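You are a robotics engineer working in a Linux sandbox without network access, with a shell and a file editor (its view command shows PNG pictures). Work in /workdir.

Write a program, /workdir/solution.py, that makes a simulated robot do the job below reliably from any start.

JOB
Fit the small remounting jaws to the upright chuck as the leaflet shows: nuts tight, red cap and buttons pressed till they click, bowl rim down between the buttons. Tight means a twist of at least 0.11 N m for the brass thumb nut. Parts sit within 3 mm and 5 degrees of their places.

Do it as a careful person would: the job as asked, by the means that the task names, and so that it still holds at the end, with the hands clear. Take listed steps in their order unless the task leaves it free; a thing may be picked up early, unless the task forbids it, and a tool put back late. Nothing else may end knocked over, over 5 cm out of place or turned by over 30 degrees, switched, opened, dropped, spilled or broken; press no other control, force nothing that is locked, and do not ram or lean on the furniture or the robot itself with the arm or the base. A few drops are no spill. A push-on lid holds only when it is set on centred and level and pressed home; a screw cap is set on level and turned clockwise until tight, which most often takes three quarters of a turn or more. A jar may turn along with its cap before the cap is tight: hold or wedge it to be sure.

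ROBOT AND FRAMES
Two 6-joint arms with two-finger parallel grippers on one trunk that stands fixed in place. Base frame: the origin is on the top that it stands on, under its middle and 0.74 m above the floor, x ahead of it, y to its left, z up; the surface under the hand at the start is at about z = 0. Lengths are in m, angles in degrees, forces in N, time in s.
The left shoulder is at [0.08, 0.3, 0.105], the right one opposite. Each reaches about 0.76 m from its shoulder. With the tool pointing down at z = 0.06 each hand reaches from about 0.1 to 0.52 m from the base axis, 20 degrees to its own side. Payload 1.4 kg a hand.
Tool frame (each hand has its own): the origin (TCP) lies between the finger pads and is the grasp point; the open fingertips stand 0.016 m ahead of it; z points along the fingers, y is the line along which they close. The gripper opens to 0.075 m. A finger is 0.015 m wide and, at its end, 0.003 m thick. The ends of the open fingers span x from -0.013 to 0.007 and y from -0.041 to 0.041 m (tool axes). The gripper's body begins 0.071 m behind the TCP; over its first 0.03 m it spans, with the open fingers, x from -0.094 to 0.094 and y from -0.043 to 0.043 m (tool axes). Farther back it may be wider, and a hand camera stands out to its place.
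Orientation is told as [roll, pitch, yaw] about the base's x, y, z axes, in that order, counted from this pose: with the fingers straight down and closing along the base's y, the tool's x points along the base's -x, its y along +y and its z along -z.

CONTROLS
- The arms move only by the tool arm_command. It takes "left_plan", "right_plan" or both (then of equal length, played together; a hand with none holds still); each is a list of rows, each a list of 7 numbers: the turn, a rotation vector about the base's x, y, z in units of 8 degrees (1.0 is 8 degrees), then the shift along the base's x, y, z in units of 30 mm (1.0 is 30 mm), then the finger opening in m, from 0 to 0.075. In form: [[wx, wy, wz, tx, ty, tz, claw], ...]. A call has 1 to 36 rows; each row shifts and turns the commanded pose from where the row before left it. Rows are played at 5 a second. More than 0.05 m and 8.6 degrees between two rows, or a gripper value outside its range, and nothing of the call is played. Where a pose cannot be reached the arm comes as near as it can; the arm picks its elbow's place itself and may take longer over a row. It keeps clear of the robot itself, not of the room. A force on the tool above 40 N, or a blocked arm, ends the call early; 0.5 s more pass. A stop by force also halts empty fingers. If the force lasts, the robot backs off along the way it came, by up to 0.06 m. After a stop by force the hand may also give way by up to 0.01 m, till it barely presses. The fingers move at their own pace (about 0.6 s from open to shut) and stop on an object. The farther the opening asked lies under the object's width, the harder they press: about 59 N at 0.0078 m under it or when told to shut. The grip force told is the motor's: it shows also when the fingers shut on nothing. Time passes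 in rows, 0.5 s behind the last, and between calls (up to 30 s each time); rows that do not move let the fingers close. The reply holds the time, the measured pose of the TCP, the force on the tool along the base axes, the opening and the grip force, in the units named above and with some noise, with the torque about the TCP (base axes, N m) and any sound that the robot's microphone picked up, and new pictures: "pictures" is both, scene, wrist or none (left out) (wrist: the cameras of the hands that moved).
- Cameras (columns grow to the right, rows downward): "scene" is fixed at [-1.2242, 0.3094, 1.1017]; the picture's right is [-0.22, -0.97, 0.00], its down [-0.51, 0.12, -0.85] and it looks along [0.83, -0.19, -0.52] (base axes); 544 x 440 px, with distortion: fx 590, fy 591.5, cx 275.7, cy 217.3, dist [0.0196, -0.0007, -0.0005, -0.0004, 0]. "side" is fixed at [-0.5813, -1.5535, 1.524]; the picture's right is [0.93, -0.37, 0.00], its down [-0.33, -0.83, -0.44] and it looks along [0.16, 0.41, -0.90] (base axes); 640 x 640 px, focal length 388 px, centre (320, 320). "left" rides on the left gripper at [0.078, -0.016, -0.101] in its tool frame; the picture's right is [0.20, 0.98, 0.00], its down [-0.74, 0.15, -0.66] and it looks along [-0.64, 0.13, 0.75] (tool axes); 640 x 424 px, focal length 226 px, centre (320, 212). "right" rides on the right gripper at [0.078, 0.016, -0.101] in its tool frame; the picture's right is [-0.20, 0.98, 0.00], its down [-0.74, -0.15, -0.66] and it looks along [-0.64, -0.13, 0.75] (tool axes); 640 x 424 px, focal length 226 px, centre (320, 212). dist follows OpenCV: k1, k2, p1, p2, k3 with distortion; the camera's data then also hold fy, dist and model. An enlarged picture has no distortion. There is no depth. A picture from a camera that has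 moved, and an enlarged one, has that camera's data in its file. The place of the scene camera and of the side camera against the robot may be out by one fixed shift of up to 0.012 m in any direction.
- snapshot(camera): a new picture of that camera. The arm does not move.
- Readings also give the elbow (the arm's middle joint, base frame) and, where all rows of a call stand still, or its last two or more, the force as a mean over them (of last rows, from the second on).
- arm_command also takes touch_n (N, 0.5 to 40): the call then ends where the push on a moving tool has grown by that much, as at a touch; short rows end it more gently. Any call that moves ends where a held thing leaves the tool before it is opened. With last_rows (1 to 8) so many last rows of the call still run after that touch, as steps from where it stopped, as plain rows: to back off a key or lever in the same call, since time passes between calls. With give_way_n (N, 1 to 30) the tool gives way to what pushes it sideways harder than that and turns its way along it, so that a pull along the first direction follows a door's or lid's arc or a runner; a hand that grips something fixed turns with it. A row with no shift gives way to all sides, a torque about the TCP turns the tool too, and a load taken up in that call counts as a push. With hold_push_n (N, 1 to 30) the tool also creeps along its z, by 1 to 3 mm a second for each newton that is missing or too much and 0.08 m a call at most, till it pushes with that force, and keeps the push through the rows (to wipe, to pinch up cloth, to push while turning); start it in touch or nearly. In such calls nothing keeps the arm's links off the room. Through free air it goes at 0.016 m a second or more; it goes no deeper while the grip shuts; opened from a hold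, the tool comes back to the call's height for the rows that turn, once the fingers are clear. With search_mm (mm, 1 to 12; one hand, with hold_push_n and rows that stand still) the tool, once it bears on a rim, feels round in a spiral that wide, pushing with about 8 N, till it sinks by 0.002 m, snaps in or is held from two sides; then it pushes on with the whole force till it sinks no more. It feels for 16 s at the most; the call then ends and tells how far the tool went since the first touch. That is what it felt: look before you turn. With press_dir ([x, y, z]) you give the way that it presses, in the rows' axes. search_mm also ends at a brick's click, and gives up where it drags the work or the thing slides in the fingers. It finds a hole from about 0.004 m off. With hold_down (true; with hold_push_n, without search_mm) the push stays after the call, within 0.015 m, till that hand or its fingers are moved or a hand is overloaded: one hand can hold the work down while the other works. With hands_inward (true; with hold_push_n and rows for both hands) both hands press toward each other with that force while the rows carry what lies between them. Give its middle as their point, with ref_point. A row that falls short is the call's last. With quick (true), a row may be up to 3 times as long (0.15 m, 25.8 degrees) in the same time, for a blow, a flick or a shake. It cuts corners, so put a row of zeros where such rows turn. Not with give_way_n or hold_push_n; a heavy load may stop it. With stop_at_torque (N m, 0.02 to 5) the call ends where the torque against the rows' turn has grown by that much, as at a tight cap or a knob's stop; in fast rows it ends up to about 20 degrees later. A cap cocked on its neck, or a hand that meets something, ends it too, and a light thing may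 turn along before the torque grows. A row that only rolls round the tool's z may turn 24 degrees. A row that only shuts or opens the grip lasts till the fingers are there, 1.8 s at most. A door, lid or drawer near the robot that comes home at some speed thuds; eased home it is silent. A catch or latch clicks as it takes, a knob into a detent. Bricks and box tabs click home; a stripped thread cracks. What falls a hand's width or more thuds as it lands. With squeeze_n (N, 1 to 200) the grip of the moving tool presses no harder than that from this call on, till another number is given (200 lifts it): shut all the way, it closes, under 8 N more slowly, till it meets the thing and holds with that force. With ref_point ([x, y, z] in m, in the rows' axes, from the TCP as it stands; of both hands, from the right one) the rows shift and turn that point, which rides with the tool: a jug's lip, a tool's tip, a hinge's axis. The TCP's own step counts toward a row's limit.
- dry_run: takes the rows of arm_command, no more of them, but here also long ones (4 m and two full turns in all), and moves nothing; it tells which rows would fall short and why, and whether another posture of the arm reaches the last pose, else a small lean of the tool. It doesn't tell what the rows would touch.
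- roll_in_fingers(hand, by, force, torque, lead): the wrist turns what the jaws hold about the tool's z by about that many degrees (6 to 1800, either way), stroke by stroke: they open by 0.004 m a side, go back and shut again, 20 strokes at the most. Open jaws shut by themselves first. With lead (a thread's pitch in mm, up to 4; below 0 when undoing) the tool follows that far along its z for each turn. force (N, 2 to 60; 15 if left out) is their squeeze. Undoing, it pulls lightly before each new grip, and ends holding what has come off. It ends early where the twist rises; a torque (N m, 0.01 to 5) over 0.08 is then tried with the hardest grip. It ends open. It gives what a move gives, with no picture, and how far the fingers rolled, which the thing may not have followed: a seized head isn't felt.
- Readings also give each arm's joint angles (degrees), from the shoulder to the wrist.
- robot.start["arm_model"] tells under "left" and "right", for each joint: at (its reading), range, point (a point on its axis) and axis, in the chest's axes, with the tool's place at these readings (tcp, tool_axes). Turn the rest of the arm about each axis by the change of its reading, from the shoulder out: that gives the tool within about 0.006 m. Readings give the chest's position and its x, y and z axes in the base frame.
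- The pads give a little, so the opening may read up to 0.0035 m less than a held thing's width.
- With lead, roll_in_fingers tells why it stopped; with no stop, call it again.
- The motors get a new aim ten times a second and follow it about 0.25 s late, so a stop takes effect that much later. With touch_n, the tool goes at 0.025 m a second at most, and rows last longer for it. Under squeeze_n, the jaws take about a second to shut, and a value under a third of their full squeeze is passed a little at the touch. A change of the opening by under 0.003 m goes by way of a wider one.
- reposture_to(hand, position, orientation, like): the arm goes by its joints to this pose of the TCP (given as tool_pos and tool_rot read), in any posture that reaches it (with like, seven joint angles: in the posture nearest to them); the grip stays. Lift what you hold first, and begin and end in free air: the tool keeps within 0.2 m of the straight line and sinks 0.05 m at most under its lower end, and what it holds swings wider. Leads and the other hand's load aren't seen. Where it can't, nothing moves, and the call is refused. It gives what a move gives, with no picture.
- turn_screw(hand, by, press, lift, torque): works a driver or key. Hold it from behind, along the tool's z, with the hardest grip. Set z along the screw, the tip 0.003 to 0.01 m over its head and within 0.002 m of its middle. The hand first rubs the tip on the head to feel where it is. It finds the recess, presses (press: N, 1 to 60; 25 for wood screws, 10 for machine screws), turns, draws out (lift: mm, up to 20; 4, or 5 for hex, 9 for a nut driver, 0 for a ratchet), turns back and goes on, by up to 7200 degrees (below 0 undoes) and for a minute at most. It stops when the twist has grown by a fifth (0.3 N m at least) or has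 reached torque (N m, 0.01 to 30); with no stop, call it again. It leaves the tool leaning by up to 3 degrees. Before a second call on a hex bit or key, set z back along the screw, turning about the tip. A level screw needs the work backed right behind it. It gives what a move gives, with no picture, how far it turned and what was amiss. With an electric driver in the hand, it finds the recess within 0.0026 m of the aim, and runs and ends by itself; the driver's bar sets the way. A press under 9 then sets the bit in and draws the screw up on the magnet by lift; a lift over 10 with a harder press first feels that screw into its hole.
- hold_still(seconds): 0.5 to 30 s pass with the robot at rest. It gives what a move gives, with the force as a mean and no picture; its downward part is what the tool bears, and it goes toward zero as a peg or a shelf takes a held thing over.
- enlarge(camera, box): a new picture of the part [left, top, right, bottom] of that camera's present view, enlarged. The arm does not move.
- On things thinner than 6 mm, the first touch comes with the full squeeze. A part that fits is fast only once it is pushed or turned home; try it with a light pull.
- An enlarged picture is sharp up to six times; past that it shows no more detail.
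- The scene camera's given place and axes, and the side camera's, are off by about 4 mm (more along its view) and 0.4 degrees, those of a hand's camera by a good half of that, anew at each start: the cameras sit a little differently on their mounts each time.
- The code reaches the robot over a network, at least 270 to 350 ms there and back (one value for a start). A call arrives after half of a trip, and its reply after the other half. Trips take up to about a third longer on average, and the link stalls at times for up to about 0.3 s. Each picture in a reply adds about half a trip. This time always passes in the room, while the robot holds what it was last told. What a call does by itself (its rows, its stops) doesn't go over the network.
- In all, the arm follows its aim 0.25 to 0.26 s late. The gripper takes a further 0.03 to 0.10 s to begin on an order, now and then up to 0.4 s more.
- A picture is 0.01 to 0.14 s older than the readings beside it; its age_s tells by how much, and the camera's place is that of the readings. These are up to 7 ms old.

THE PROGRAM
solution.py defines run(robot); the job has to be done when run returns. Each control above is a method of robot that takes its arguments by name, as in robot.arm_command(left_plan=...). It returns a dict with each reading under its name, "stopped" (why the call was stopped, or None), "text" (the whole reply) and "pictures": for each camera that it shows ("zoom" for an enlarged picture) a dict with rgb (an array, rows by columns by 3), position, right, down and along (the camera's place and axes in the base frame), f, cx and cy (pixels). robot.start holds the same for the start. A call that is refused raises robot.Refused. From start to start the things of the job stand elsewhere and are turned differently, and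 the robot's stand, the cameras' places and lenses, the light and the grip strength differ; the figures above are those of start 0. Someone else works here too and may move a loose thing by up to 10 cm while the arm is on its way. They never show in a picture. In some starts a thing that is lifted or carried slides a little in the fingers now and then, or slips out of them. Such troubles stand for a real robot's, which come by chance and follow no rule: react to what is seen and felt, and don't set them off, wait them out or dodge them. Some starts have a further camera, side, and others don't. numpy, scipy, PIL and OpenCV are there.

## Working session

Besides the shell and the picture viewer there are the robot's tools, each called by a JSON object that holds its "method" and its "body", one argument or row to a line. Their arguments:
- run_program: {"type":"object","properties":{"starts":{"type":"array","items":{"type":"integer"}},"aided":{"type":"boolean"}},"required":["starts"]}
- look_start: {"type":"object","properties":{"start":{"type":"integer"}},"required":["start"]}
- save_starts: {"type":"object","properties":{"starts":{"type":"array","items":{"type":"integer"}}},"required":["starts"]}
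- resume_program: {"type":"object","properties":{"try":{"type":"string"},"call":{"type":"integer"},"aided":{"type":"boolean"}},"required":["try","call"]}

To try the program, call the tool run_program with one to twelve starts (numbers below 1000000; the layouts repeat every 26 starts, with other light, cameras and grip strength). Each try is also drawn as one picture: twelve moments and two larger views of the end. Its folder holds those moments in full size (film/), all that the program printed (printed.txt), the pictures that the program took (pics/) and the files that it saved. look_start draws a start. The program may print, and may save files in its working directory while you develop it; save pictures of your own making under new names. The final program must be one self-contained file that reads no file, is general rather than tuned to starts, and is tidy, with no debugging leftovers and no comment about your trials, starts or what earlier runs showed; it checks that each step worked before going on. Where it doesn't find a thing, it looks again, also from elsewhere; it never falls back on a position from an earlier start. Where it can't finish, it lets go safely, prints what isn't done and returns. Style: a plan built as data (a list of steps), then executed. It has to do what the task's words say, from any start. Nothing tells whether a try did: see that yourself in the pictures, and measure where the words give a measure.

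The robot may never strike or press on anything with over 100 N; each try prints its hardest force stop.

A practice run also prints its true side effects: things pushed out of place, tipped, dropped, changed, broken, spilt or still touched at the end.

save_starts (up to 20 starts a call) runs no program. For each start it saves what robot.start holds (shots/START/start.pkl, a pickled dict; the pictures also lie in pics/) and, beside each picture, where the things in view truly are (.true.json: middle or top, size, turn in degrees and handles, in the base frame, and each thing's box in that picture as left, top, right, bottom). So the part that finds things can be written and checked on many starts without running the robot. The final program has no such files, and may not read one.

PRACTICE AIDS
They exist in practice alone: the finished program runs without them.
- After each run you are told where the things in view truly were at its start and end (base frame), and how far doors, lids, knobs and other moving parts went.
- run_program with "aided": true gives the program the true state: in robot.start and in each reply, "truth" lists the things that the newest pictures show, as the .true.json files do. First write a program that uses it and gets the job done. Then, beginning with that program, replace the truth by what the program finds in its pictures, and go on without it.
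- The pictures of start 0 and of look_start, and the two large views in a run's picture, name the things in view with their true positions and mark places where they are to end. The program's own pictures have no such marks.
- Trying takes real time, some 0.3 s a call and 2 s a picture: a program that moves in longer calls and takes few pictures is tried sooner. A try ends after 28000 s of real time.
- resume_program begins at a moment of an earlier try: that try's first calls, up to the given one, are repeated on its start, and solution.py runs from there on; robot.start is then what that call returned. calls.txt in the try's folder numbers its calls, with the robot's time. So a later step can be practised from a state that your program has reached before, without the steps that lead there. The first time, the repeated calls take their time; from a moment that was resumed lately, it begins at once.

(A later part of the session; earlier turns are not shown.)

{"method": "run_program", "body": {
  "starts": [73,236,237,238,239,240,241,242,243,244,245,246]
}}

```text
start 73: the program ran to its end; ended at 1494 s after 757 calls; force stops 0; side effects: none; picture: runs/059_start73/film.png
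truly, at the start (base frame, m): small plywood quarter middle [0.058, -0.167, 0.006], turned -168.0 degrees; small plywood quarter middle [0.312, -0.298, 0.006], turned -66.0 degrees; small plywood quarter middle [0.434, -0.295, 0.006], turned -96.0 degrees; small plywood quarter middle [0.426, 0.068, 0.006], turned -93.0 degrees; rough ash bowl middle [0.47, 0.304, 0.032], turned -55.0 degrees; red dust cap middle [0.257, 0.024, 0.023], turned -83.0 degrees; brass thumb nut middle [0.195, 0.186, 0.025], turned -83.0 degrees; black jaw button middle [0.237, 0.191, 0.021], turned -83.0 degrees; black jaw button middle [0.279, 0.196, 0.021], turned -83.0 degrees; brass thumb nut middle [0.2, 0.144, 0.025], turned -83.0 degrees; black jaw button middle [0.242, 0.149, 0.021], turned -83.0 degrees; black jaw button middle [0.284, 0.154, 0.021], turned -83.0 degrees; brass thumb nut middle [0.205, 0.103, 0.025], turned -83.0 degrees; black jaw button middle [0.247, 0.108, 0.021], turned -83.0 degrees; black jaw button middle [0.289, 0.113, 0.021], turned -83.0 degrees; brass thumb nut middle [0.21, 0.061, 0.025], turned -83.0 degrees
truly, at the end (base frame, m): small plywood quarter middle [0.298, -0.168, 0.078], turned 180.0 degrees; small plywood quarter middle [0.298, -0.052, 0.078], turned 0.0 degrees; small plywood quarter middle [0.24, -0.11, 0.078], turned 90.0 degrees; small plywood quarter middle [0.356, -0.11, 0.078], turned -90.0 degrees; rough ash bowl middle [0.298, -0.11, 0.116], turned -113.0 degrees; red dust cap middle [0.298, -0.11, 0.069], turned -60.0 degrees; brass thumb nut middle [0.344, -0.11, 0.091], turned -90.0 degrees; black jaw button middle [0.328, -0.036, 0.087], turned -108.0 degrees; black jaw button middle [0.224, -0.079, 0.087], turned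 -125.0 degrees; brass thumb nut middle [0.298, -0.156, 0.091], turned -85.0 degrees; black jaw button middle [0.329, -0.184, 0.087], turned -109.0 degrees; black jaw button middle [0.267, -0.036, 0.087], turned -109.0 degrees; brass thumb nut middle [0.252, -0.11, 0.091], turned -66.0 degrees; black jaw button middle [0.372, -0.14, 0.087], turned -76.0 degrees; black jaw button middle [0.267, -0.184, 0.087], turned -100.0 degrees; brass thumb nut middle [0.298, -0.064, 0.091], turned -75.0 degrees
Trouble: a cap is not where it was
Trouble: a quarter has turned in the fingers
All steps are done.

start 236: the program ran to its end; ended at 1330 s after 689 calls; force stops 0; side effects: none; picture: runs/059_start236/film.png
truly, at the start (base frame, m): small plywood quarter middle [0.206, -0.359, 0.006], turned -135.0 degrees; small plywood quarter middle [0.36, -0.408, 0.006], turned -87.0 degrees; small plywood quarter middle [0.451, -0.36, 0.006], turned -90.0 degrees; small plywood quarter middle [0.432, -0.072, 0.006], turned -78.0 degrees; rough ash bowl middle [0.469, 0.211, 0.032], turned -54.0 degrees; red dust cap middle [0.264, -0.027, 0.023], turned -67.0 degrees; brass thumb nut middle [0.16, 0.112, 0.025], turned -67.0 degrees; black jaw button middle [0.199, 0.128, 0.021], turned -67.0 degrees; black jaw button middle [0.238, 0.144, 0.021], turned -67.0 degrees; brass thumb nut middle [0.176, 0.073, 0.025], turned -67.0 degrees; black jaw button middle [0.215, 0.089, 0.021], turned -67.0 degrees; black jaw button middle [0.254, 0.106, 0.021], turned -67.0 degrees; brass thumb nut middle [0.193, 0.034, 0.025], turned -67.0 degrees; black jaw button middle [0.231, 0.051, 0.021], turned -67.0 degrees; black jaw button middle [0.27, 0.067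, 0.021], turned -67.0 degrees; brass thumb nut middle [0.209, -0.004, 0.025], turned -67.0 degrees
truly, at the end (base frame, m): small plywood quarter middle [0.356, -0.16, 0.078], turned -90.0 degrees; small plywood quarter middle [0.24, -0.16, 0.078], turned 90.0 degrees; small plywood quarter middle [0.298, -0.102, 0.078], turned 0.0 degrees; small plywood quarter middle [0.298, -0.218, 0.078], turned 180.0 degrees; rough ash bowl middle [0.297, -0.16, 0.116], turned -98.0 degrees; black jaw button middle [0.372, -0.13, 0.087], turned -90.0 degrees; black jaw button middle [0.329, -0.086, 0.087], turned -74.0 degrees; black jaw button middle [0.267, -0.234, 0.087], turned -105.0 degrees; black jaw button middle [0.267, -0.086, 0.087], turned -75.0 degrees; black jaw button middle [0.372, -0.191, 0.087], turned -105.0 degrees; black jaw button middle [0.329, -0.234, 0.087], turned -120.0 degrees; black jaw button middle [0.224, -0.191, 0.087], turned -89.0 degrees; black jaw button middle [0.224, -0.129, 0.087], turned -88.0 degrees
Trouble: a button doesn't hold in its place
All steps are done.

start 237: the program ran to its end; ended at 1514 s after 822 calls; force stops 0; side effects: none; picture: runs/059_start237/film.png
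truly, at the start (base frame, m): small plywood quarter middle [0.213, -0.364, 0.006], turned 2.0 degrees; small plywood quarter middle [0.17, -0.036, 0.006], turned 151.0 degrees; small plywood quarter middle [0.394, -0.261, 0.006], turned -69.0 degrees; small plywood quarter middle [0.439, 0.074, 0.006], turned -90.0 degrees; rough ash bowl middle [0.551, 0.264, 0.032], turned -109.0 degrees; red dust cap middle [0.317, 0.084, 0.023], turned -81.0 degrees; brass thumb nut middle [0.233, 0.244, 0.025], turned -127.0 degrees; black jaw button middle [0.291, 0.25, 0.021], turned -81.0 degrees; black jaw button middle [0.333, 0.256, 0.021], turned -81.0 degrees; brass thumb nut middle [0.256, 0.202, 0.025], turned -81.0 degrees; black jaw button middle [0.298, 0.208, 0.021], turned -81.0 degrees; black jaw button middle [0.339, 0.215, 0.021], turned -81.0 degrees; brass thumb nut middle [0.262, 0.161, 0.025], turned -81.0 degrees; black jaw button middle [0.304, 0.167, 0.021], turned -81.0 degrees; black jaw button middle [0.345, 0.173, 0.021], turned -81.0 degrees; brass thumb nut middle [0.269, 0.119, 0.025], turned -81.0 degrees
truly, at the end (base frame, m): small plywood quarter middle [0.356, -0.11, 0.078], turned -90.0 degrees; small plywood quarter middle [0.24, -0.11, 0.078], turned 90.0 degrees; small plywood quarter middle [0.298, -0.168, 0.078], turned 180.0 degrees; small plywood quarter middle [0.298, -0.052, 0.078], turned 1.0 degrees; rough ash bowl middle [0.298, -0.11, 0.116], turned -170.0 degrees; black jaw button middle [0.372, -0.079, 0.087], turned -119.0 degrees; black jaw button middle [0.328, -0.036, 0.087], turned -119.0 degrees; black jaw button middle [0.224, -0.079, 0.087], turned -135.0 degrees; black jaw button middle [0.224, -0.141,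 0.087], turned -134.0 degrees; black jaw button middle [0.267, -0.036, 0.087], turned -104.0 degrees; black jaw button middle [0.329, -0.184, 0.087], turned -121.0 degrees; black jaw button middle [0.267, -0.184, 0.087], turned -121.0 degrees
Trouble: a quarter is not where it was
All steps are done.

start 238: the program ran to its end; ended at 1413 s after 730 calls; force stops 0; side effects: none; picture: runs/059_start238/film.png
truly, at the start (base frame, m): small plywood quarter middle [0.195, -0.144, 0.006], turned -130.0 degrees; small plywood quarter middle [0.221, -0.362, 0.006], turned 139.0 degrees; small plywood quarter middle [0.455, -0.424, 0.006], turned 105.0 degrees; small plywood quarter middle [0.458, -0.112, 0.006], turned -127.0 degrees; rough ash bowl middle [0.474, 0.219, 0.032], turned 87.0 degrees; red dust cap middle [0.216, 0.009, 0.023], turned -112.0 degrees; brass thumb nut middle [0.24, 0.191, 0.025], turned -163.0 degrees; black jaw button middle [0.278, 0.164, 0.021], turned -112.0 degrees; black jaw button middle [0.317, 0.149, 0.021], turned -112.0 degrees; brass thumb nut middle [0.224, 0.141, 0.025], turned -112.0 degrees; black jaw button middle [0.263, 0.125, 0.021], turned -112.0 degrees; black jaw button middle [0.302, 0.11, 0.021], turned -112.0 degrees; brass thumb nut middle [0.208, 0.102, 0.025], turned -112.0 degrees; black jaw button middle [0.247, 0.087, 0.021], turned -112.0 degrees; black jaw button middle [0.286, 0.071, 0.021], turned -112.0 degrees; brass thumb nut middle [0.192, 0.063, 0.025], turned -112.0 degrees
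truly, at the end (base frame, m): small plywood quarter middle [0.406, -0.16, 0.078], turned -90.0 degrees; small plywood quarter middle [0.29, -0.16, 0.078], turned 90.0 degrees; small plywood quarter middle [0.348, -0.102, 0.078], turned 0.0 degrees; small plywood quarter middle [0.348, -0.218, 0.078], turned 180.0 degrees; rough ash bowl middle [0.349, -0.16, 0.116], turned 43.0 degrees; red dust cap middle [0.348, -0.16, 0.069], turned -141.0 degrees; brass thumb nut middle [0.394, -0.16, 0.091], turned 169.0 degrees; black jaw button middle [0.317, -0.086, 0.087], turned -133.0 degrees; black jaw button middle [0.274, -0.129, 0.087], turned -148.0 degrees; brass thumb nut middle [0.348, -0.114, 0.091], turned -133.0 degrees; black jaw button middle [0.422, -0.13, 0.087], turned -149.0 degrees; black jaw button middle [0.422, -0.191, 0.087], turned -149.0 degrees; brass thumb nut middle [0.302, -0.16, 0.091], turned -134.0 degrees; black jaw button middle [0.274, -0.19, 0.087], turned -149.0 degrees; black jaw button middle [0.378, -0.086, 0.087], turned -133.0 degrees; brass thumb nut middle [0.348, -0.206, 0.091], turned -155.0 degrees
All steps are done.

start 239: the program ran to its end; ended at 1427 s after 731 calls; force stops 0; side effects: none; picture: runs/059_start239/film.png
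truly, at the start (base frame, m): small plywood quarter middle [0.124, -0.096, 0.006], turned 32.0 degrees; small plywood quarter middle [0.295, -0.296, 0.006], turned -168.0 degrees; small plywood quarter middle [0.46, -0.362, 0.006], turned -56.0 degrees; small plywood quarter middle [0.469, -0.04, 0.006], turned -78.0 degrees; rough ash bowl middle [0.496, 0.202, 0.032], turned -3.0 degrees; black jaw button middle [0.314, 0.209, 0.021], turned -90.0 degrees; black jaw button middle [0.356, 0.209, 0.021], turned -90.0 degrees; black jaw button middle [0.356, 0.167, 0.021], turned -90.0 degrees; black jaw button middle [0.356, 0.125, 0.021], turned -90.0 degrees; black jaw button middle [0.356, 0.083, 0.021], turned -90.0 degrees; button board middle [0.314, 0.125, 0.009], turned -90.0 degrees; leaflet middle [0.643, -0.16, 0.133], turned -90.0 degrees; padauk wedge middle [0.363, -0.615, 0.012], turned -90.0 degrees; maple wedge middle [0.293, -0.615, 0.012], turned -90.0 degrees; walnut floor disc middle [0.503, -0.65, 0.012], turned -90.0 degrees; maple wedge middle [0.363, -0.7, 0.012], turned -90.0 degrees
truly, at the end (base frame, m): small plywood quarter middle [0.29, -0.16, 0.078], turned 90.0 degrees; small plywood quarter middle [0.348, -0.218, 0.078], turned -180.0 degrees; small plywood quarter middle [0.348, -0.102, 0.078], turned 0.0 degrees; small plywood quarter middle [0.406, -0.16, 0.078], turned -90.0 degrees; rough ash bowl middle [0.347, -0.159, 0.116], turned -48.0 degrees; black jaw button middle [0.378, -0.086, 0.087], turned -112.0 degrees; black jaw button middle [0.274, -0.191, 0.087], turned -127.0 degrees; black jaw button middle [0.318, -0.234, 0.087], turned -143.0 degrees; black jaw button middle [0.422, -0.129, 0.087], turned -112.0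 degrees
Trouble: the right hand stopped: stopped in row 5 (right hand): the held thing left the tool; the commanded pose is now the measured one
Trouble: a quarter is not where it was
Trouble: a quarter has turned in the fingers
All steps are done.

start 240: the program ran to its end; ended at 1373 s after 742 calls; force stops 0; side effects: none; picture: runs/059_start240/film.png
truly, at the start (base frame, m): small plywood quarter middle [0.23, -0.296, 0.006], turned -36.0 degrees; small plywood quarter middle [0.392, -0.282, 0.006], turned -96.0 degrees; small plywood quarter middle [0.492, -0.273, 0.006], turned -86.0 degrees; small plywood quarter middle [0.471, 0.088, 0.006], turned -103.0 degrees; rough ash bowl middle [0.538, 0.305, 0.032], turned -83.0 degrees; red dust cap middle [0.185, 0.112, 0.023], turned -128.0 degrees; brass thumb nut middle [0.255, 0.271, 0.025], turned -128.0 degrees; black jaw button middle [0.288, 0.245, 0.021], turned -128.0 degrees; black jaw button middle [0.321, 0.22, 0.021], turned -128.0 degrees; brass thumb nut middle [0.229, 0.238, 0.025], turned -128.0 degrees; black jaw button middle [0.262, 0.212, 0.021], turned -128.0 degrees; black jaw button middle [0.296, 0.187, 0.021], turned -128.0 degrees; brass thumb nut middle [0.203, 0.204, 0.025], turned -128.0 degrees; black jaw button middle [0.237, 0.179, 0.021], turned -128.0 degrees; black jaw button middle [0.27, 0.153, 0.021], turned -128.0 degrees; brass thumb nut middle [0.178, 0.171, 0.025], turned -128.0 degrees
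truly, at the end (base frame, m): small plywood quarter middle [0.29, -0.06, 0.078], turned 90.0 degrees; small plywood quarter middle [0.406, -0.06, 0.078], turned -89.0 degrees; small plywood quarter middle [0.348, -0.118, 0.078], turned -180.0 degrees; small plywood quarter middle [0.348, -0.002, 0.078], turned 1.0 degrees; rough ash bowl middle [0.348, -0.06, 0.116], turned -128.0 degrees; black jaw button middle [0.317, 0.013, 0.087], turned -164.0 degrees; black jaw button middle [0.274, -0.029, 0.087], turned -165.0 degrees; black jaw button middle [0.378, 0.014, 0.087], turned -134.0 degrees; black jaw button middle [0.274, -0.091, 0.087], turned -165.0 degrees; black jaw button middle [0.421, -0.029, 0.087], turned -165.0 degrees; black jaw button middle [0.318, -0.134, 0.087], turned -165.0 degrees
All steps are done.

start 241: the program ran to its end; ended at 1601 s after 841 calls; force stops 0; side effects: none; picture: runs/059_start241/film.png
truly, at the start (base frame, m): small plywood quarter middle [0.321, -0.284, 0.006], turned 151.0 degrees; small plywood quarter middle [0.189, -0.043, 0.006], turned -132.0 degrees; small plywood quarter middle [0.48, -0.294, 0.006], turned -89.0 degrees; small plywood quarter middle [0.454, 0.05, 0.006], turned -37.0 degrees; rough ash bowl middle [0.611, 0.301, 0.032], turned -104.0 degrees; red dust cap middle [0.278, 0.146, 0.023], turned -96.0 degrees; brass thumb nut middle [0.254, 0.317, 0.025], turned -96.0 degrees; black jaw button middle [0.295, 0.313, 0.021], turned -96.0 degrees; black jaw button middle [0.337, 0.309, 0.021], turned -96.0 degrees; brass thumb nut middle [0.249, 0.276, 0.025], turned -96.0 degrees; black jaw button middle [0.291, 0.271, 0.021], turned -96.0 degrees; black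 jaw button middle [0.333, 0.267, 0.021], turned -96.0 degrees; brass thumb nut middle [0.231, 0.23, 0.025], turned -96.0 degrees; black jaw button middle [0.287, 0.23, 0.021], turned -96.0 degrees; black jaw button middle [0.329, 0.225, 0.021], turned -96.0 degrees; brass thumb nut middle [0.241, 0.192, 0.025], turned -96.0 degrees
truly, at the end (base frame, m): small plywood quarter middle [0.348, -0.118, 0.078], turned 180.0 degrees; small plywood quarter middle [0.406, -0.06, 0.078], turned -89.0 degrees; small plywood quarter middle [0.29, -0.06, 0.078], turned 90.0 degrees; small plywood quarter middle [0.348, -0.002, 0.078], turned 1.0 degrees; rough ash bowl middle [0.347, -0.058, 0.116], turned -148.0 degrees; black jaw button middle [0.421, -0.029, 0.087], turned -132.0 degrees; black jaw button middle [0.317, -0.134, 0.087], turned -148.0 degrees; black jaw button middle [0.317, 0.013, 0.087], turned -146.0 degrees; black jaw button middle [0.378, 0.014, 0.087], turned -132.0 degrees; black jaw button middle [0.274, -0.029, 0.087], turned -133.0 degrees; black jaw button middle [0.274, -0.091, 0.087], turned -133.0 degrees; black jaw button middle [0.379, -0.134, 0.087], turned -133.0 degrees
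All steps are done.

start 242: the program ran to its end; ended at 1371 s after 727 calls; force stops 0; side effects: none; picture: runs/059_start242/film.png
truly, at the start (base frame, m): small plywood quarter middle [0.2, -0.43, 0.006], turned -21.0 degrees; small plywood quarter middle [0.209, -0.108, 0.006], turned 6.0 degrees; small plywood quarter middle [0.389, -0.408, 0.006], turned -79.0 degrees; small plywood quarter middle [0.194, 0.017, 0.006], turned 14.0 degrees; rough ash bowl middle [0.539, 0.247, 0.032], turned -84.0 degrees; red dust cap middle [0.36, 0.027, 0.023], turned -90.0 degrees; brass thumb nut middle [0.319, 0.195, 0.025], turned -90.0 degrees; black jaw button middle [0.361, 0.195, 0.021], turned -90.0 degrees; black jaw button middle [0.403, 0.194, 0.021], turned -90.0 degrees; brass thumb nut middle [0.318, 0.153, 0.025], turned -90.0 degrees; black jaw button middle [0.36, 0.153, 0.021], turned -90.0 degrees; black jaw button middle [0.402, 0.152, 0.021], turned -90.0 degrees; brass thumb nut middle [0.318, 0.111, 0.025], turned -90.0 degrees; black jaw button middle [0.36, 0.111, 0.021], turned -90.0 degrees; black jaw button middle [0.402, 0.11, 0.021], turned -90.0 degrees; brass thumb nut middle [0.318, 0.069, 0.025], turned -90.0 degrees
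truly, at the end (base frame, m): small plywood quarter middle [0.406, -0.16, 0.078], turned -89.0 degrees; small plywood quarter middle [0.348, -0.102, 0.078], turned 0.0 degrees; small plywood quarter middle [0.348, -0.218, 0.078], turned -180.0 degrees; small plywood quarter middle [0.29, -0.16, 0.078], turned 90.0 degrees; rough ash bowl middle [0.35, -0.161, 0.116], turned -129.0 degrees; red dust cap middle [0.348, -0.16, 0.069], turned -102.0 degrees; brass thumb nut middle [0.348, -0.114, 0.091], turned -116.0 degrees; black jaw button middle [0.317, -0.086, 0.087], turned -128.0 degrees; black jaw button middle [0.378, -0.086, 0.087], turned -128.0 degrees; brass thumb nut middle [0.394, -0.16, 0.091], turned -109.0 degrees; black jaw button middle [0.422, -0.19, 0.087], turned -143.0 degrees; black jaw button middle [0.274, -0.129, 0.087], turned -128.0 degrees; brass thumb nut middle [0.302, -0.16, 0.091], turned -99.0 degrees; black jaw button middle [0.379, -0.234, 0.087], turned -159.0 degrees; black jaw button middle [0.422, -0.129, 0.087], turned -143.0 degrees; brass thumb nut middle [0.348, -0.206, 0.091], turned -115.0 degrees
Trouble: the right hand doesn't get to its place
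All steps are done.

start 243: the program ran to its end; ended at 1430 s after 754 calls; force stops 0; side effects: none; picture: runs/059_start243/film.png
truly, at the start (base frame, m): small plywood quarter middle [0.204, -0.068, 0.006], turned -34.0 degrees; small plywood quarter middle [0.298, -0.353, 0.006], turned -98.0 degrees; small plywood quarter middle [0.423, -0.357, 0.006], turned -121.0 degrees; small plywood quarter middle [0.199, 0.099, 0.006], turned 100.0 degrees; rough ash bowl middle [0.587, 0.172, 0.032], turned -105.0 degrees; red dust cap middle [0.369, -0.003, 0.023], turned -91.0 degrees; brass thumb nut middle [0.329, 0.165, 0.025], turned -91.0 degrees; black jaw button middle [0.371, 0.165, 0.021], turned -91.0 degrees; black jaw button middle [0.413, 0.164, 0.021], turned -91.0 degrees; brass thumb nut middle [0.329, 0.123, 0.025], turned -91.0 degrees; black jaw button middle [0.371, 0.123, 0.021], turned -91.0 degrees; black jaw button middle [0.413, 0.122, 0.021], turned -91.0 degrees; brass thumb nut middle [0.328, 0.081, 0.025], turned -91.0 degrees; black jaw button middle [0.37, 0.081, 0.021], turned -91.0 degrees; black jaw button middle [0.412, 0.08, 0.021], turned -91.0 degrees; brass thumb nut middle [0.328, 0.039, 0.025], turned -91.0 degrees
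truly, at the end (base frame, m): small plywood quarter middle [0.348, -0.218, 0.078], turned -180.0 degrees; small plywood quarter middle [0.348, -0.102, 0.078], turned 0.0 degrees; small plywood quarter middle [0.406, -0.16, 0.078], turned -89.0 degrees; small plywood quarter middle [0.29, -0.16, 0.078], turned 90.0 degrees; rough ash bowl middle [0.349, -0.162, 0.116], turned -150.0 degrees; black jaw button middle [0.378, -0.086, 0.087], turned -114.0 degrees; black jaw button middle [0.274, -0.13, 0.087], turned -129.0 degrees; black jaw button middle [0.421, -0.129, 0.087], turned -128.0 degrees; black jaw button middle [0.317, -0.086, 0.087], turned -128.0 degrees; black jaw button middle [0.318, -0.234, 0.087], turned -114.0 degrees; black jaw button middle [0.379, -0.234, 0.087], turned -129.0 degrees; black jaw button middle [0.274, -0.191, 0.088], turned -113.0 degrees; black jaw button middle [0.422, -0.19, 0.087], turned -83.0 degrees
All steps are done.

start 244: the program ran to its end; ended at 1583 s after 824 calls; force stops 0; side effects: none; picture: runs/059_start244/film.png
truly, at the start (base frame, m): small plywood quarter middle [0.185, -0.143, 0.006], turned 18.0 degrees; small plywood quarter middle [0.268, -0.337, 0.006], turned -171.0 degrees; small plywood quarter middle [0.453, -0.202, 0.006], turned -78.0 degrees; small plywood quarter middle [0.464, 0.134, 0.006], turned -67.0 degrees; rough ash bowl middle [0.547, 0.349, 0.032], turned -75.0 degrees; red dust cap middle [0.232, 0.14, 0.023], turned -124.0 degrees; black jaw button middle [0.326, 0.279, 0.021], turned -124.0 degrees; black jaw button middle [0.361, 0.256, 0.021], turned -124.0 degrees; brass thumb nut middle [0.268, 0.268, 0.025], turned -124.0 degrees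; black jaw button middle [0.302, 0.244, 0.021], turned -124.0 degrees; black jaw button middle [0.337, 0.221, 0.021], turned -124.0 degrees; brass thumb nut middle [0.244, 0.233, 0.025], turned -124.0 degrees; black jaw button middle [0.279, 0.21, 0.021], turned -124.0 degrees; black jaw button middle [0.314, 0.186, 0.021], turned -124.0 degrees; brass thumb nut middle [0.221, 0.198, 0.025], turned -124.0 degrees; black jaw button middle [0.255, 0.175, 0.021], turned -124.0 degrees
truly, at the end (base frame, m): small plywood quarter middle [0.29, -0.06, 0.078], turned 90.0 degrees; small plywood quarter middle [0.348, -0.118, 0.078], turned -180.0 degrees; small plywood quarter middle [0.406, -0.06, 0.078], turned -89.0 degrees; small plywood quarter middle [0.348, -0.002, 0.078], turned 1.0 degrees; rough ash bowl middle [0.347, -0.058, 0.116], turned -121.0 degrees; black jaw button middle [0.421, -0.029, 0.087], turned -176.0 degrees; black jaw button middle [0.318, -0.134, 0.087], turned -162.0 degrees; black jaw button middle [0.378, 0.014, 0.087], turned -148.0 degrees; black jaw button middle [0.274, -0.091, 0.087], turned -177.0 degrees; black jaw button middle [0.274, -0.03, 0.087], turned -148.0 degrees; black jaw button middle [0.317, 0.013, 0.087], turned -147.0 degrees; black jaw button middle [0.379, -0.134, 0.087], turned -162.0 degrees
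Trouble: the right hand stopped: stopped in row 8 (right hand): the held thing left the tool; the commanded pose is now the measured one
Trouble: the left hand stopped: stopped in row 21 (left hand): the held thing left the tool; the commanded pose is now the measured one
All steps are done.

start 245: the program ran to its end; ended at 1435 s after 757 calls; force stops 0; side effects: none; picture: runs/059_start245/film.png
truly, at the start (base frame, m): small plywood quarter middle [0.252, -0.19, 0.006], turned -68.0 degrees; small plywood quarter middle [0.386, -0.306, 0.006], turned -122.0 degrees; small plywood quarter middle [0.501, -0.26, 0.006], turned -90.0 degrees; small plywood quarter middle [0.173, 0.066, 0.006], turned -36.0 degrees; rough ash bowl middle [0.586, 0.323, 0.032], turned -96.0 degrees; red dust cap middle [0.36, 0.094, 0.023], turned -94.0 degrees; brass thumb nut middle [0.33, 0.265, 0.025], turned -94.0 degrees; black jaw button middle [0.372, 0.262, 0.021], turned -94.0 degrees; black jaw button middle [0.414, 0.259, 0.021], turned -94.0 degrees; brass thumb nut middle [0.327, 0.223, 0.025], turned -94.0 degrees; black jaw button middle [0.369, 0.22, 0.021], turned -94.0 degrees; black jaw button middle [0.411, 0.217, 0.021], turned -94.0 degrees; brass thumb nut middle [0.324, 0.181, 0.025], turned -94.0 degrees; black jaw button middle [0.366, 0.178, 0.021], turned -94.0 degrees; black jaw button middle [0.408, 0.175, 0.021], turned -94.0 degrees; black jaw button middle [0.363, 0.136, 0.021], turned -94.0 degrees
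truly, at the end (base frame, m): small plywood quarter middle [0.29, -0.06, 0.078], turned 90.0 degrees; small plywood quarter middle [0.406, -0.06, 0.078], turned -89.0 degrees; small plywood quarter middle [0.348, -0.118, 0.078], turned 180.0 degrees; small plywood quarter middle [0.348, -0.002, 0.078], turned 1.0 degrees; rough ash bowl middle [0.349, -0.061, 0.116], turned -141.0 degrees; brass thumb nut middle [0.394, -0.06, 0.091], turned -118.0 degrees; black jaw button middle [0.421, -0.029, 0.087], turned -131.0 degrees; black jaw button middle [0.378, -0.134, 0.087], turned -147.0 degrees; brass thumb nut middle [0.348, -0.014, 0.091], turned -104.0 degrees; black jaw button middle [0.378, 0.014, 0.087], turned -116.0 degrees; black jaw button middle [0.317, -0.134, 0.087], turned -132.0 degrees; brass thumb nut middle [0.302, -0.06, 0.091], turned -93.0 degrees; black jaw button middle [0.317, 0.013, 0.087], turned -132.0 degrees; black jaw button middle [0.274, -0.029, 0.087], turned -135.0 degrees; black jaw button middle [0.274, -0.09, 0.087], turned -117.0 degrees
Trouble: a nut doesn't hold in its place
All steps are done.

start 246: the program ran to its end; ended at 1532 s after 787 calls; force stops 0; side effects: none; picture: runs/059_start246/film.png
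truly, at the start (base frame, m): small plywood quarter middle [0.143, -0.162, 0.006], turned 128.0 degrees; small plywood quarter middle [0.324, -0.236, 0.006], turned -110.0 degrees; small plywood quarter middle [0.437, -0.316, 0.006], turned -96.0 degrees; small plywood quarter middle [0.466, 0.178, 0.006], turned -100.0 degrees; rough ash bowl middle [0.399, 0.381, 0.032], turned -107.0 degrees; red dust cap middle [0.273, 0.04, 0.023], turned -84.0 degrees; brass thumb nut middle [0.214, 0.203, 0.025], turned -84.0 degrees; black jaw button middle [0.256, 0.207, 0.021], turned -84.0 degrees; black jaw button middle [0.298, 0.212, 0.021], turned -84.0 degrees; brass thumb nut middle [0.218, 0.161, 0.025], turned -84.0 degrees; black jaw button middle [0.26, 0.165, 0.021], turned -84.0 degrees; black jaw button middle [0.302, 0.17, 0.021], turned -84.0 degrees; brass thumb nut middle [0.223, 0.119, 0.025], turned -84.0 degrees; black jaw button middle [0.265, 0.124, 0.021], turned -84.0 degrees; black jaw button middle [0.306, 0.128, 0.021], turned -84.0 degrees; brass thumb nut middle [0.227, 0.077, 0.025], turned -84.0 degrees
truly, at the end (base frame, m): small plywood quarter middle [0.29, -0.06, 0.078], turned 90.0 degrees; small plywood quarter middle [0.406, -0.06, 0.078], turned -90.0 degrees; small plywood quarter middle [0.348, -0.118, 0.078], turned -179.0 degrees; small plywood quarter middle [0.348, -0.002, 0.078], turned 1.0 degrees; rough ash bowl middle [0.347, -0.059, 0.116], turned 179.0 degrees; black jaw button middle [0.378, 0.014, 0.087], turned -90.0 degrees; black jaw button middle [0.274, -0.03, 0.087], turned -120.0 degrees; black jaw button middle [0.422, -0.03, 0.087], turned -106.0 degrees; black jaw button middle [0.274, -0.091, 0.087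], turned -121.0 degrees; black jaw button middle [0.422, -0.091, 0.087], turned -121.0 degrees; black jaw button middle [0.317, 0.013, 0.087], turned -105.0 degrees; black jaw button middle [0.318, -0.134, 0.087], turned -106.0 degrees
Trouble: a quarter is not where it was
Trouble: the left hand stopped: stopped in row 9 (left hand): the held thing left the tool; the commanded pose is now the measured one
All steps are done.
```

```bash
cd /workdir; for d in runs/059_*; do echo "$d $(grep 'put ->' $d/log.txt | sed 's/.*put -> //' | tr -d "' " | tr '\n' ' ') home:$(grep -c 'home ok' $d/log.txt) confirmFalse:$(grep -c 'confirm .* False' $d/log.txt) chuckFalse:$(grep -A1 ' hold ' $d/log.txt | grep -c 'chuck False')"; done; echo; awk '/STEP button/{p=1} p' runs/059_start243/log.txt | grep -E "PUT|press|heard|confirm|HOME|home|put ->" | cut -c1-140
```

```text
runs/059_start236 [snap] [] [] [] [] [] [] [] [] [snap] [snap] [snap] [snap] [snap] [snap,pop] [snap] [snap] []  home:1 confirmFalse:0 chuckFalse:0
runs/059_start237 [snap] [] [] [] [] [] [] [] [] [snap] [snap] [snap] [snap] [snap] [snap] [snap] [snap] []  home:0 confirmFalse:0 chuckFalse:0
runs/059_start238 [snap] [] [] [] [] [] [] [] [] [snap] [snap] [snap] [snap] [snap] [snap] [snap] [snap] []  home:0 confirmFalse:0 chuckFalse:0
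runs/059_start239 [snap] [] [] [] [] [] [] [] [] [snap] [snap] [snap] [snap] [snap] [snap] [snap] [snap] []  home:0 confirmFalse:0 chuckFalse:1
runs/059_start240 [snap] [] [] [] [] [] [] [] [] [snap] [snap] [snap] [snap] [snap] [snap] [snap] [snap] []  home:0 confirmFalse:0 chuckFalse:0
runs/059_start241 [snap] [] [] [] [] [] [] [] [] [snap] [snap] [snap] [snap] [snap] [snap] [snap] [snap] []  home:0 confirmFalse:1 chuckFalse:0
runs/059_start242 [snap] [] [] [] [] [] [] [] [] [snap] [snap] [snap] [snap] [snap] [snap] [snap] [snap] []  home:0 confirmFalse:0 chuckFalse:0
runs/059_start243 [snap] [] [] [] [] [] [] [] [] [] [snap] [snap] [snap] [snap] [snap] [snap] [snap] []  home:0 confirmFalse:0 chuckFalse:0
runs/059_start244 [snap] [] [] [] [] [] [] [] [] [snap] [snap] [snap] [snap] [snap] [snap] [snap] [snap] []  home:0 confirmFalse:1 chuckFalse:0
runs/059_start245 [snap] [] [] [] [] [] [] [] [] [snap] [snap] [snap] [snap] [snap] [snap] [snap] [snap] []  home:0 confirmFalse:0 chuckFalse:0
runs/059_start246 [snap] [] [] [] [] [] [] [] [] [snap] [snap] [snap] [snap] [snap] [snap] [snap,pop] [snap] []  home:1 confirmFalse:0 chuckFalse:0
runs/059_start73 [snap] [] [] [] [] [] [] [] [] [snap] [snap] [snap] [snap] [snap,pop] [snap] [snap] [snap] []  home:1 confirmFalse:0 chuckFalse:1

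1008.8 #495 PUT right [ 278. -192.   84.]
1022.0 #502   press 3 F [1.5, 1.28, 4.3] off [-0.    0.13  0.28  0.06  0.29]
1023.6 #503   press 9 F [0.65, 0.48, 8.52] off [-0.37 -0.21  0.21 -0.12 -0.02]
1025.3 #504   press 14 F [0.17, 0.01, 12.01] off [-0.56 -0.2  -0.35  0.17 -0.2 ]
1026.9 #505   press 20 F [0.35, -0.01, 17.95] off [-0.64 -0.11 -0.33  0.03 -0.9 ]
1028.6 #506   press 27 F [-0.07, 0.36, 22.47] off [-0.07  0.59 -1.67 -0.68 -3.97]
1031.7 #507   press -5 F [-1.42, -0.92, -1.63] off [-0.85 -0.81 -0.11  0.96  2.01]
1036.2 #510   put -> []
1036.2 #511   confirm button True [-73.9 -30.7  13.3] lean 0.5
1051.1 #518 PUT right [ 426. -192.   85.]
1072.6 #533   press 3 F [0.85, 0.63, 8.53] off [ 0.04 -0.48 -1.4  -1.01  9.16]
1079.5 #538    << ['heard: snap']
1079.5 #538   press 3 F [2.68, 0.0, 4.39] off [-0.14  0.1   0.42 -0.23 -0.33]
1084.1 #541   put -> ['snap']
1084.1 #542   confirm button True [ 74.5 -30.7  12. ] lean 0.2
1098.9 #549 PUT right [ 322. -235.   84.]
1112.6 #556    << ['heard: snap']
1112.6 #556   press 3 F [2.19, 1.18, 4.05] off [ 0.12  0.69  0.14 -0.47  0.18]
1117.2 #559   put -> ['snap']
1117.2 #560   confirm button True [-30.7 -74.   12.5] lean 0.1
1132.5 #567 PUT right [ 383. -235.   84.]
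1152.4 #580    << ['heard: snap']
1152.4 #580   press 3 F [2.84, 0.38, 4.02] off [-0.05  0.49  0.18  0.75 -0.2 ]
1157.1 #583   put -> ['snap']
1157.1 #584   confirm button True [ 30.5 -74.1  12.6] lean 0.3
1172.0 #591 PUT right [ 427. -130.   85.]
1194.2 #606   press 3 F [0.6, 0.92, 6.16] off [ 0.29 -0.55  0.37 -0.17  6.73]
1196.1 #607    << ['heard: snap']
1196.1 #607   press 7 F [-0.18, 0.25, 6.86] off [-0.4  -0.24  0.35 -0.01 -0.84]
1200.9 #610   put -> ['snap']
1200.9 #611   confirm button True [73.6 30.7 12. ] lean 0.6
1221.2 #619 PUT left [322. -86.  84.]
1238.5 #630   press 3 F [0.96, -2.47, 5.92] off [ 0.89 -0.34 -1.04  0.51  8.46]
1254.5 #643   press 3 F [0.64, -0.57, 6.63] off [ 0.88 -1.31  0.9  -2.29  8.53]
1261.8 #648    << ['heard: snap']
1261.8 #648   press 3 F [2.07, -2.94, 4.37] off [ 0.24  0.58  0.31 -0.75 -0.37]
1266.4 #651   put -> ['snap']
1266.4 #652   confirm button True [-31.   73.9  12. ] lean 0.0
1280.7 #659 PUT left [383. -87.  85.]
1303.7 #674   press 3 F [1.61, -2.36, 7.93] off [ 0.55 -0.65 -1.37  1.31  8.34]
1320.1 #687   press 3 F [0.44, -0.8, 7.16] off [ 0.73 -0.29 -1.15  3.35  8.52]
1336.5 #700    << ['heard: snap']
1336.5 #700   press 3 F [2.24, -3.21, 4.52] off [ 0.51 -0.05  0.81 -0.44 -0.7 ]
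1341.1 #703   put -> ['snap']
1341.1 #704   confirm button True [31.2 74.  11.7] lean 0.0
1355.1 #711 PUT left [ 279. -131.   84.]
1373.2 #722    << ['heard: snap']
1373.2 #722   press 3 F [1.79, -3.68, 5.32] off [-0.69 -0.8  -0.05 -0.55 -0.38]
1378.1 #725   put -> ['snap']
1378.1 #726   confirm button True [-73.7  30.4  12.1] lean 0.7
1394.6 #734 PUT left [ 353. -161.   84.]
1419.0 #749   press 3 F [1.69, -1.45, 4.2] off [ 0.01  0.17  0.25 -1.88 -0.35]
1423.7 #752   put -> []
1423.7 #753   confirm bowl True [ 0.2 -0.5 12.4] lean 1.5
```

```bash
cd /workdir && grep -B14 -A26 "TROUBLE a button doesn't hold" runs/059_start236/log.txt | grep -v -E "steer miss|  hold |look " | cut -c1-150; echo; grep -B8 -A3 "TROUBLE a nut doesn't hold" runs/059_start245/log.txt | cut -c1-150
```

```text
1143.3 #575   measure quarter True q0.85 n121 [ 0.03  0.03  0.05 -0.02  0.04  0.02]
1143.3 #575   aim tip [ 1.44 -0.3  14.28] lean 0.1
1145.2 #577   measure quarter True q0.86 n121 [ 0.03  0.03  0.    0.01 -0.09  0.01]
1145.2 #577   aim tip [-0.14 -0.04 14.25] lean 0.3
1149.3 #579   press 3 F [2.01, 1.0, 4.61] off [-0.21  0.37  0.89 -0.26 -0.27]
1151.2 #580   press 9 F [0.74, 1.16, 8.5] off [-0.13  0.31  0.83 -0.55 -0.63]
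1152.8 #581   press 14 F [0.19, -0.21, 12.7] off [ 0.04  0.19  0.17 -0.08 -0.98]
1154.6 #582   press 20 F [0.58, -0.15, 18.35] off [ 0.04  0.19 -0.03 -0.18 -1.48]
1156.4 #583   press 27 F [-0.19, 0.11, 24.04] off [-0.38  0.49 -1.55 -1.06 -3.43]
1160.0 #584   press -5 F [-0.2, -0.17, -1.42] off [ 0.78 -0.23  1.38 -0.33  5.28]
1160.0 #584 TROUBLE a button doesn't hold in its place
1162.2 #588 PUT right [273. -84.  84.]
1168.6 #591   measure quarter True q0.87 n124 [-0.07 -0.04 -0.12 -0.14  0.04  0.1 ]
1168.6 #591   aim tip [-1.65 -2.37 27.46] lean 0.8
1170.9 #593   measure quarter True q0.91 n117 [ 0.01 -0.03  0.02 -0.02  0.    0.05]
1170.9 #593   aim tip [-0.61  0.65 14.56] lean 0.1
1172.9 #595   measure quarter True q0.90 n118 [ 0.01 -0.02  0.02  0.04  0.05  0.05]
1172.9 #595   aim tip [ 0.95  0.65 14.65] lean 0.3
1175.0 #597   measure quarter True q0.89 n114 [-0.02 -0.03 -0.05  0.01  0.05  0.08]
1175.0 #597   aim tip [ 0.28 -0.13 14.69] lean 0.1
1179.1 #599   press 3 F [1.16, 1.11, 3.47] off [ 0.07  0.13  0.35 -0.14  0.  ]
1180.7 #600   press 9 F [0.44, 0.3, 8.2] off [ 0.29  0.22 -0.09 -0.01 -0.34]
1182.3 #601   press 14 F [0.17, 0.49, 13.27] off [ 0.18  0.17  0.23 -0.26 -0.57]
1184.0 #602    << ['heard: snap']
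1184.0 #602   press 20 F [0.54, 0.6, 19.76] off [ 0.29  0.22  0.07 -0.35 -0.94]
1185.4 #603    << ['heard: pop']

 344.6 #170   look r chuck True q0.74 n538 [ 0.11 -0.09 -0.03  0.12 -0.45  0.31]
 344.6 #170   aim tip [ 0.83  0.87 20.58] lean 0.1
 347.1 #172   hold True q0.91 n74 [-0.03  0.02  0.31 -0.26  0.35  0.02] op 0.0209
 347.1 #172   look r chuck True q0.74 n527 [-0.01 -0.01  0.2  -0.6   0.97  0.17]
 347.1 #172   aim tip [-0.22 -0.26 12.68] lean 0.3
 351.3 #174   press 3 F [2.74, 1.2, 3.8] off [-0.45  0.8  -1.92 -0.81  5.27]
 354.7 #175   follow 6 3 off [ 0.66 -4.02  0.1  -0.78] M 0.04 op 0.0209 sq 58.0
 357.2 #176   press -5 F [-0.79, -1.38, -1.58] off [ 2.39 -0.57  6.24  4.29 16.43]
 357.2 #176 TROUBLE a nut doesn't hold in its place
 359.3 #180   hold True q0.89 n72 [-0.05  0.02  0.44 -0.25  0.39  0.02] op 0.0209
 359.3 #180 PUT right [300. -64.  84.]
 367.5 #183   hold True q0.93 n75 [-0.04  0.02  0.37 -0.25  0.42  0.02] op 0.0208
```

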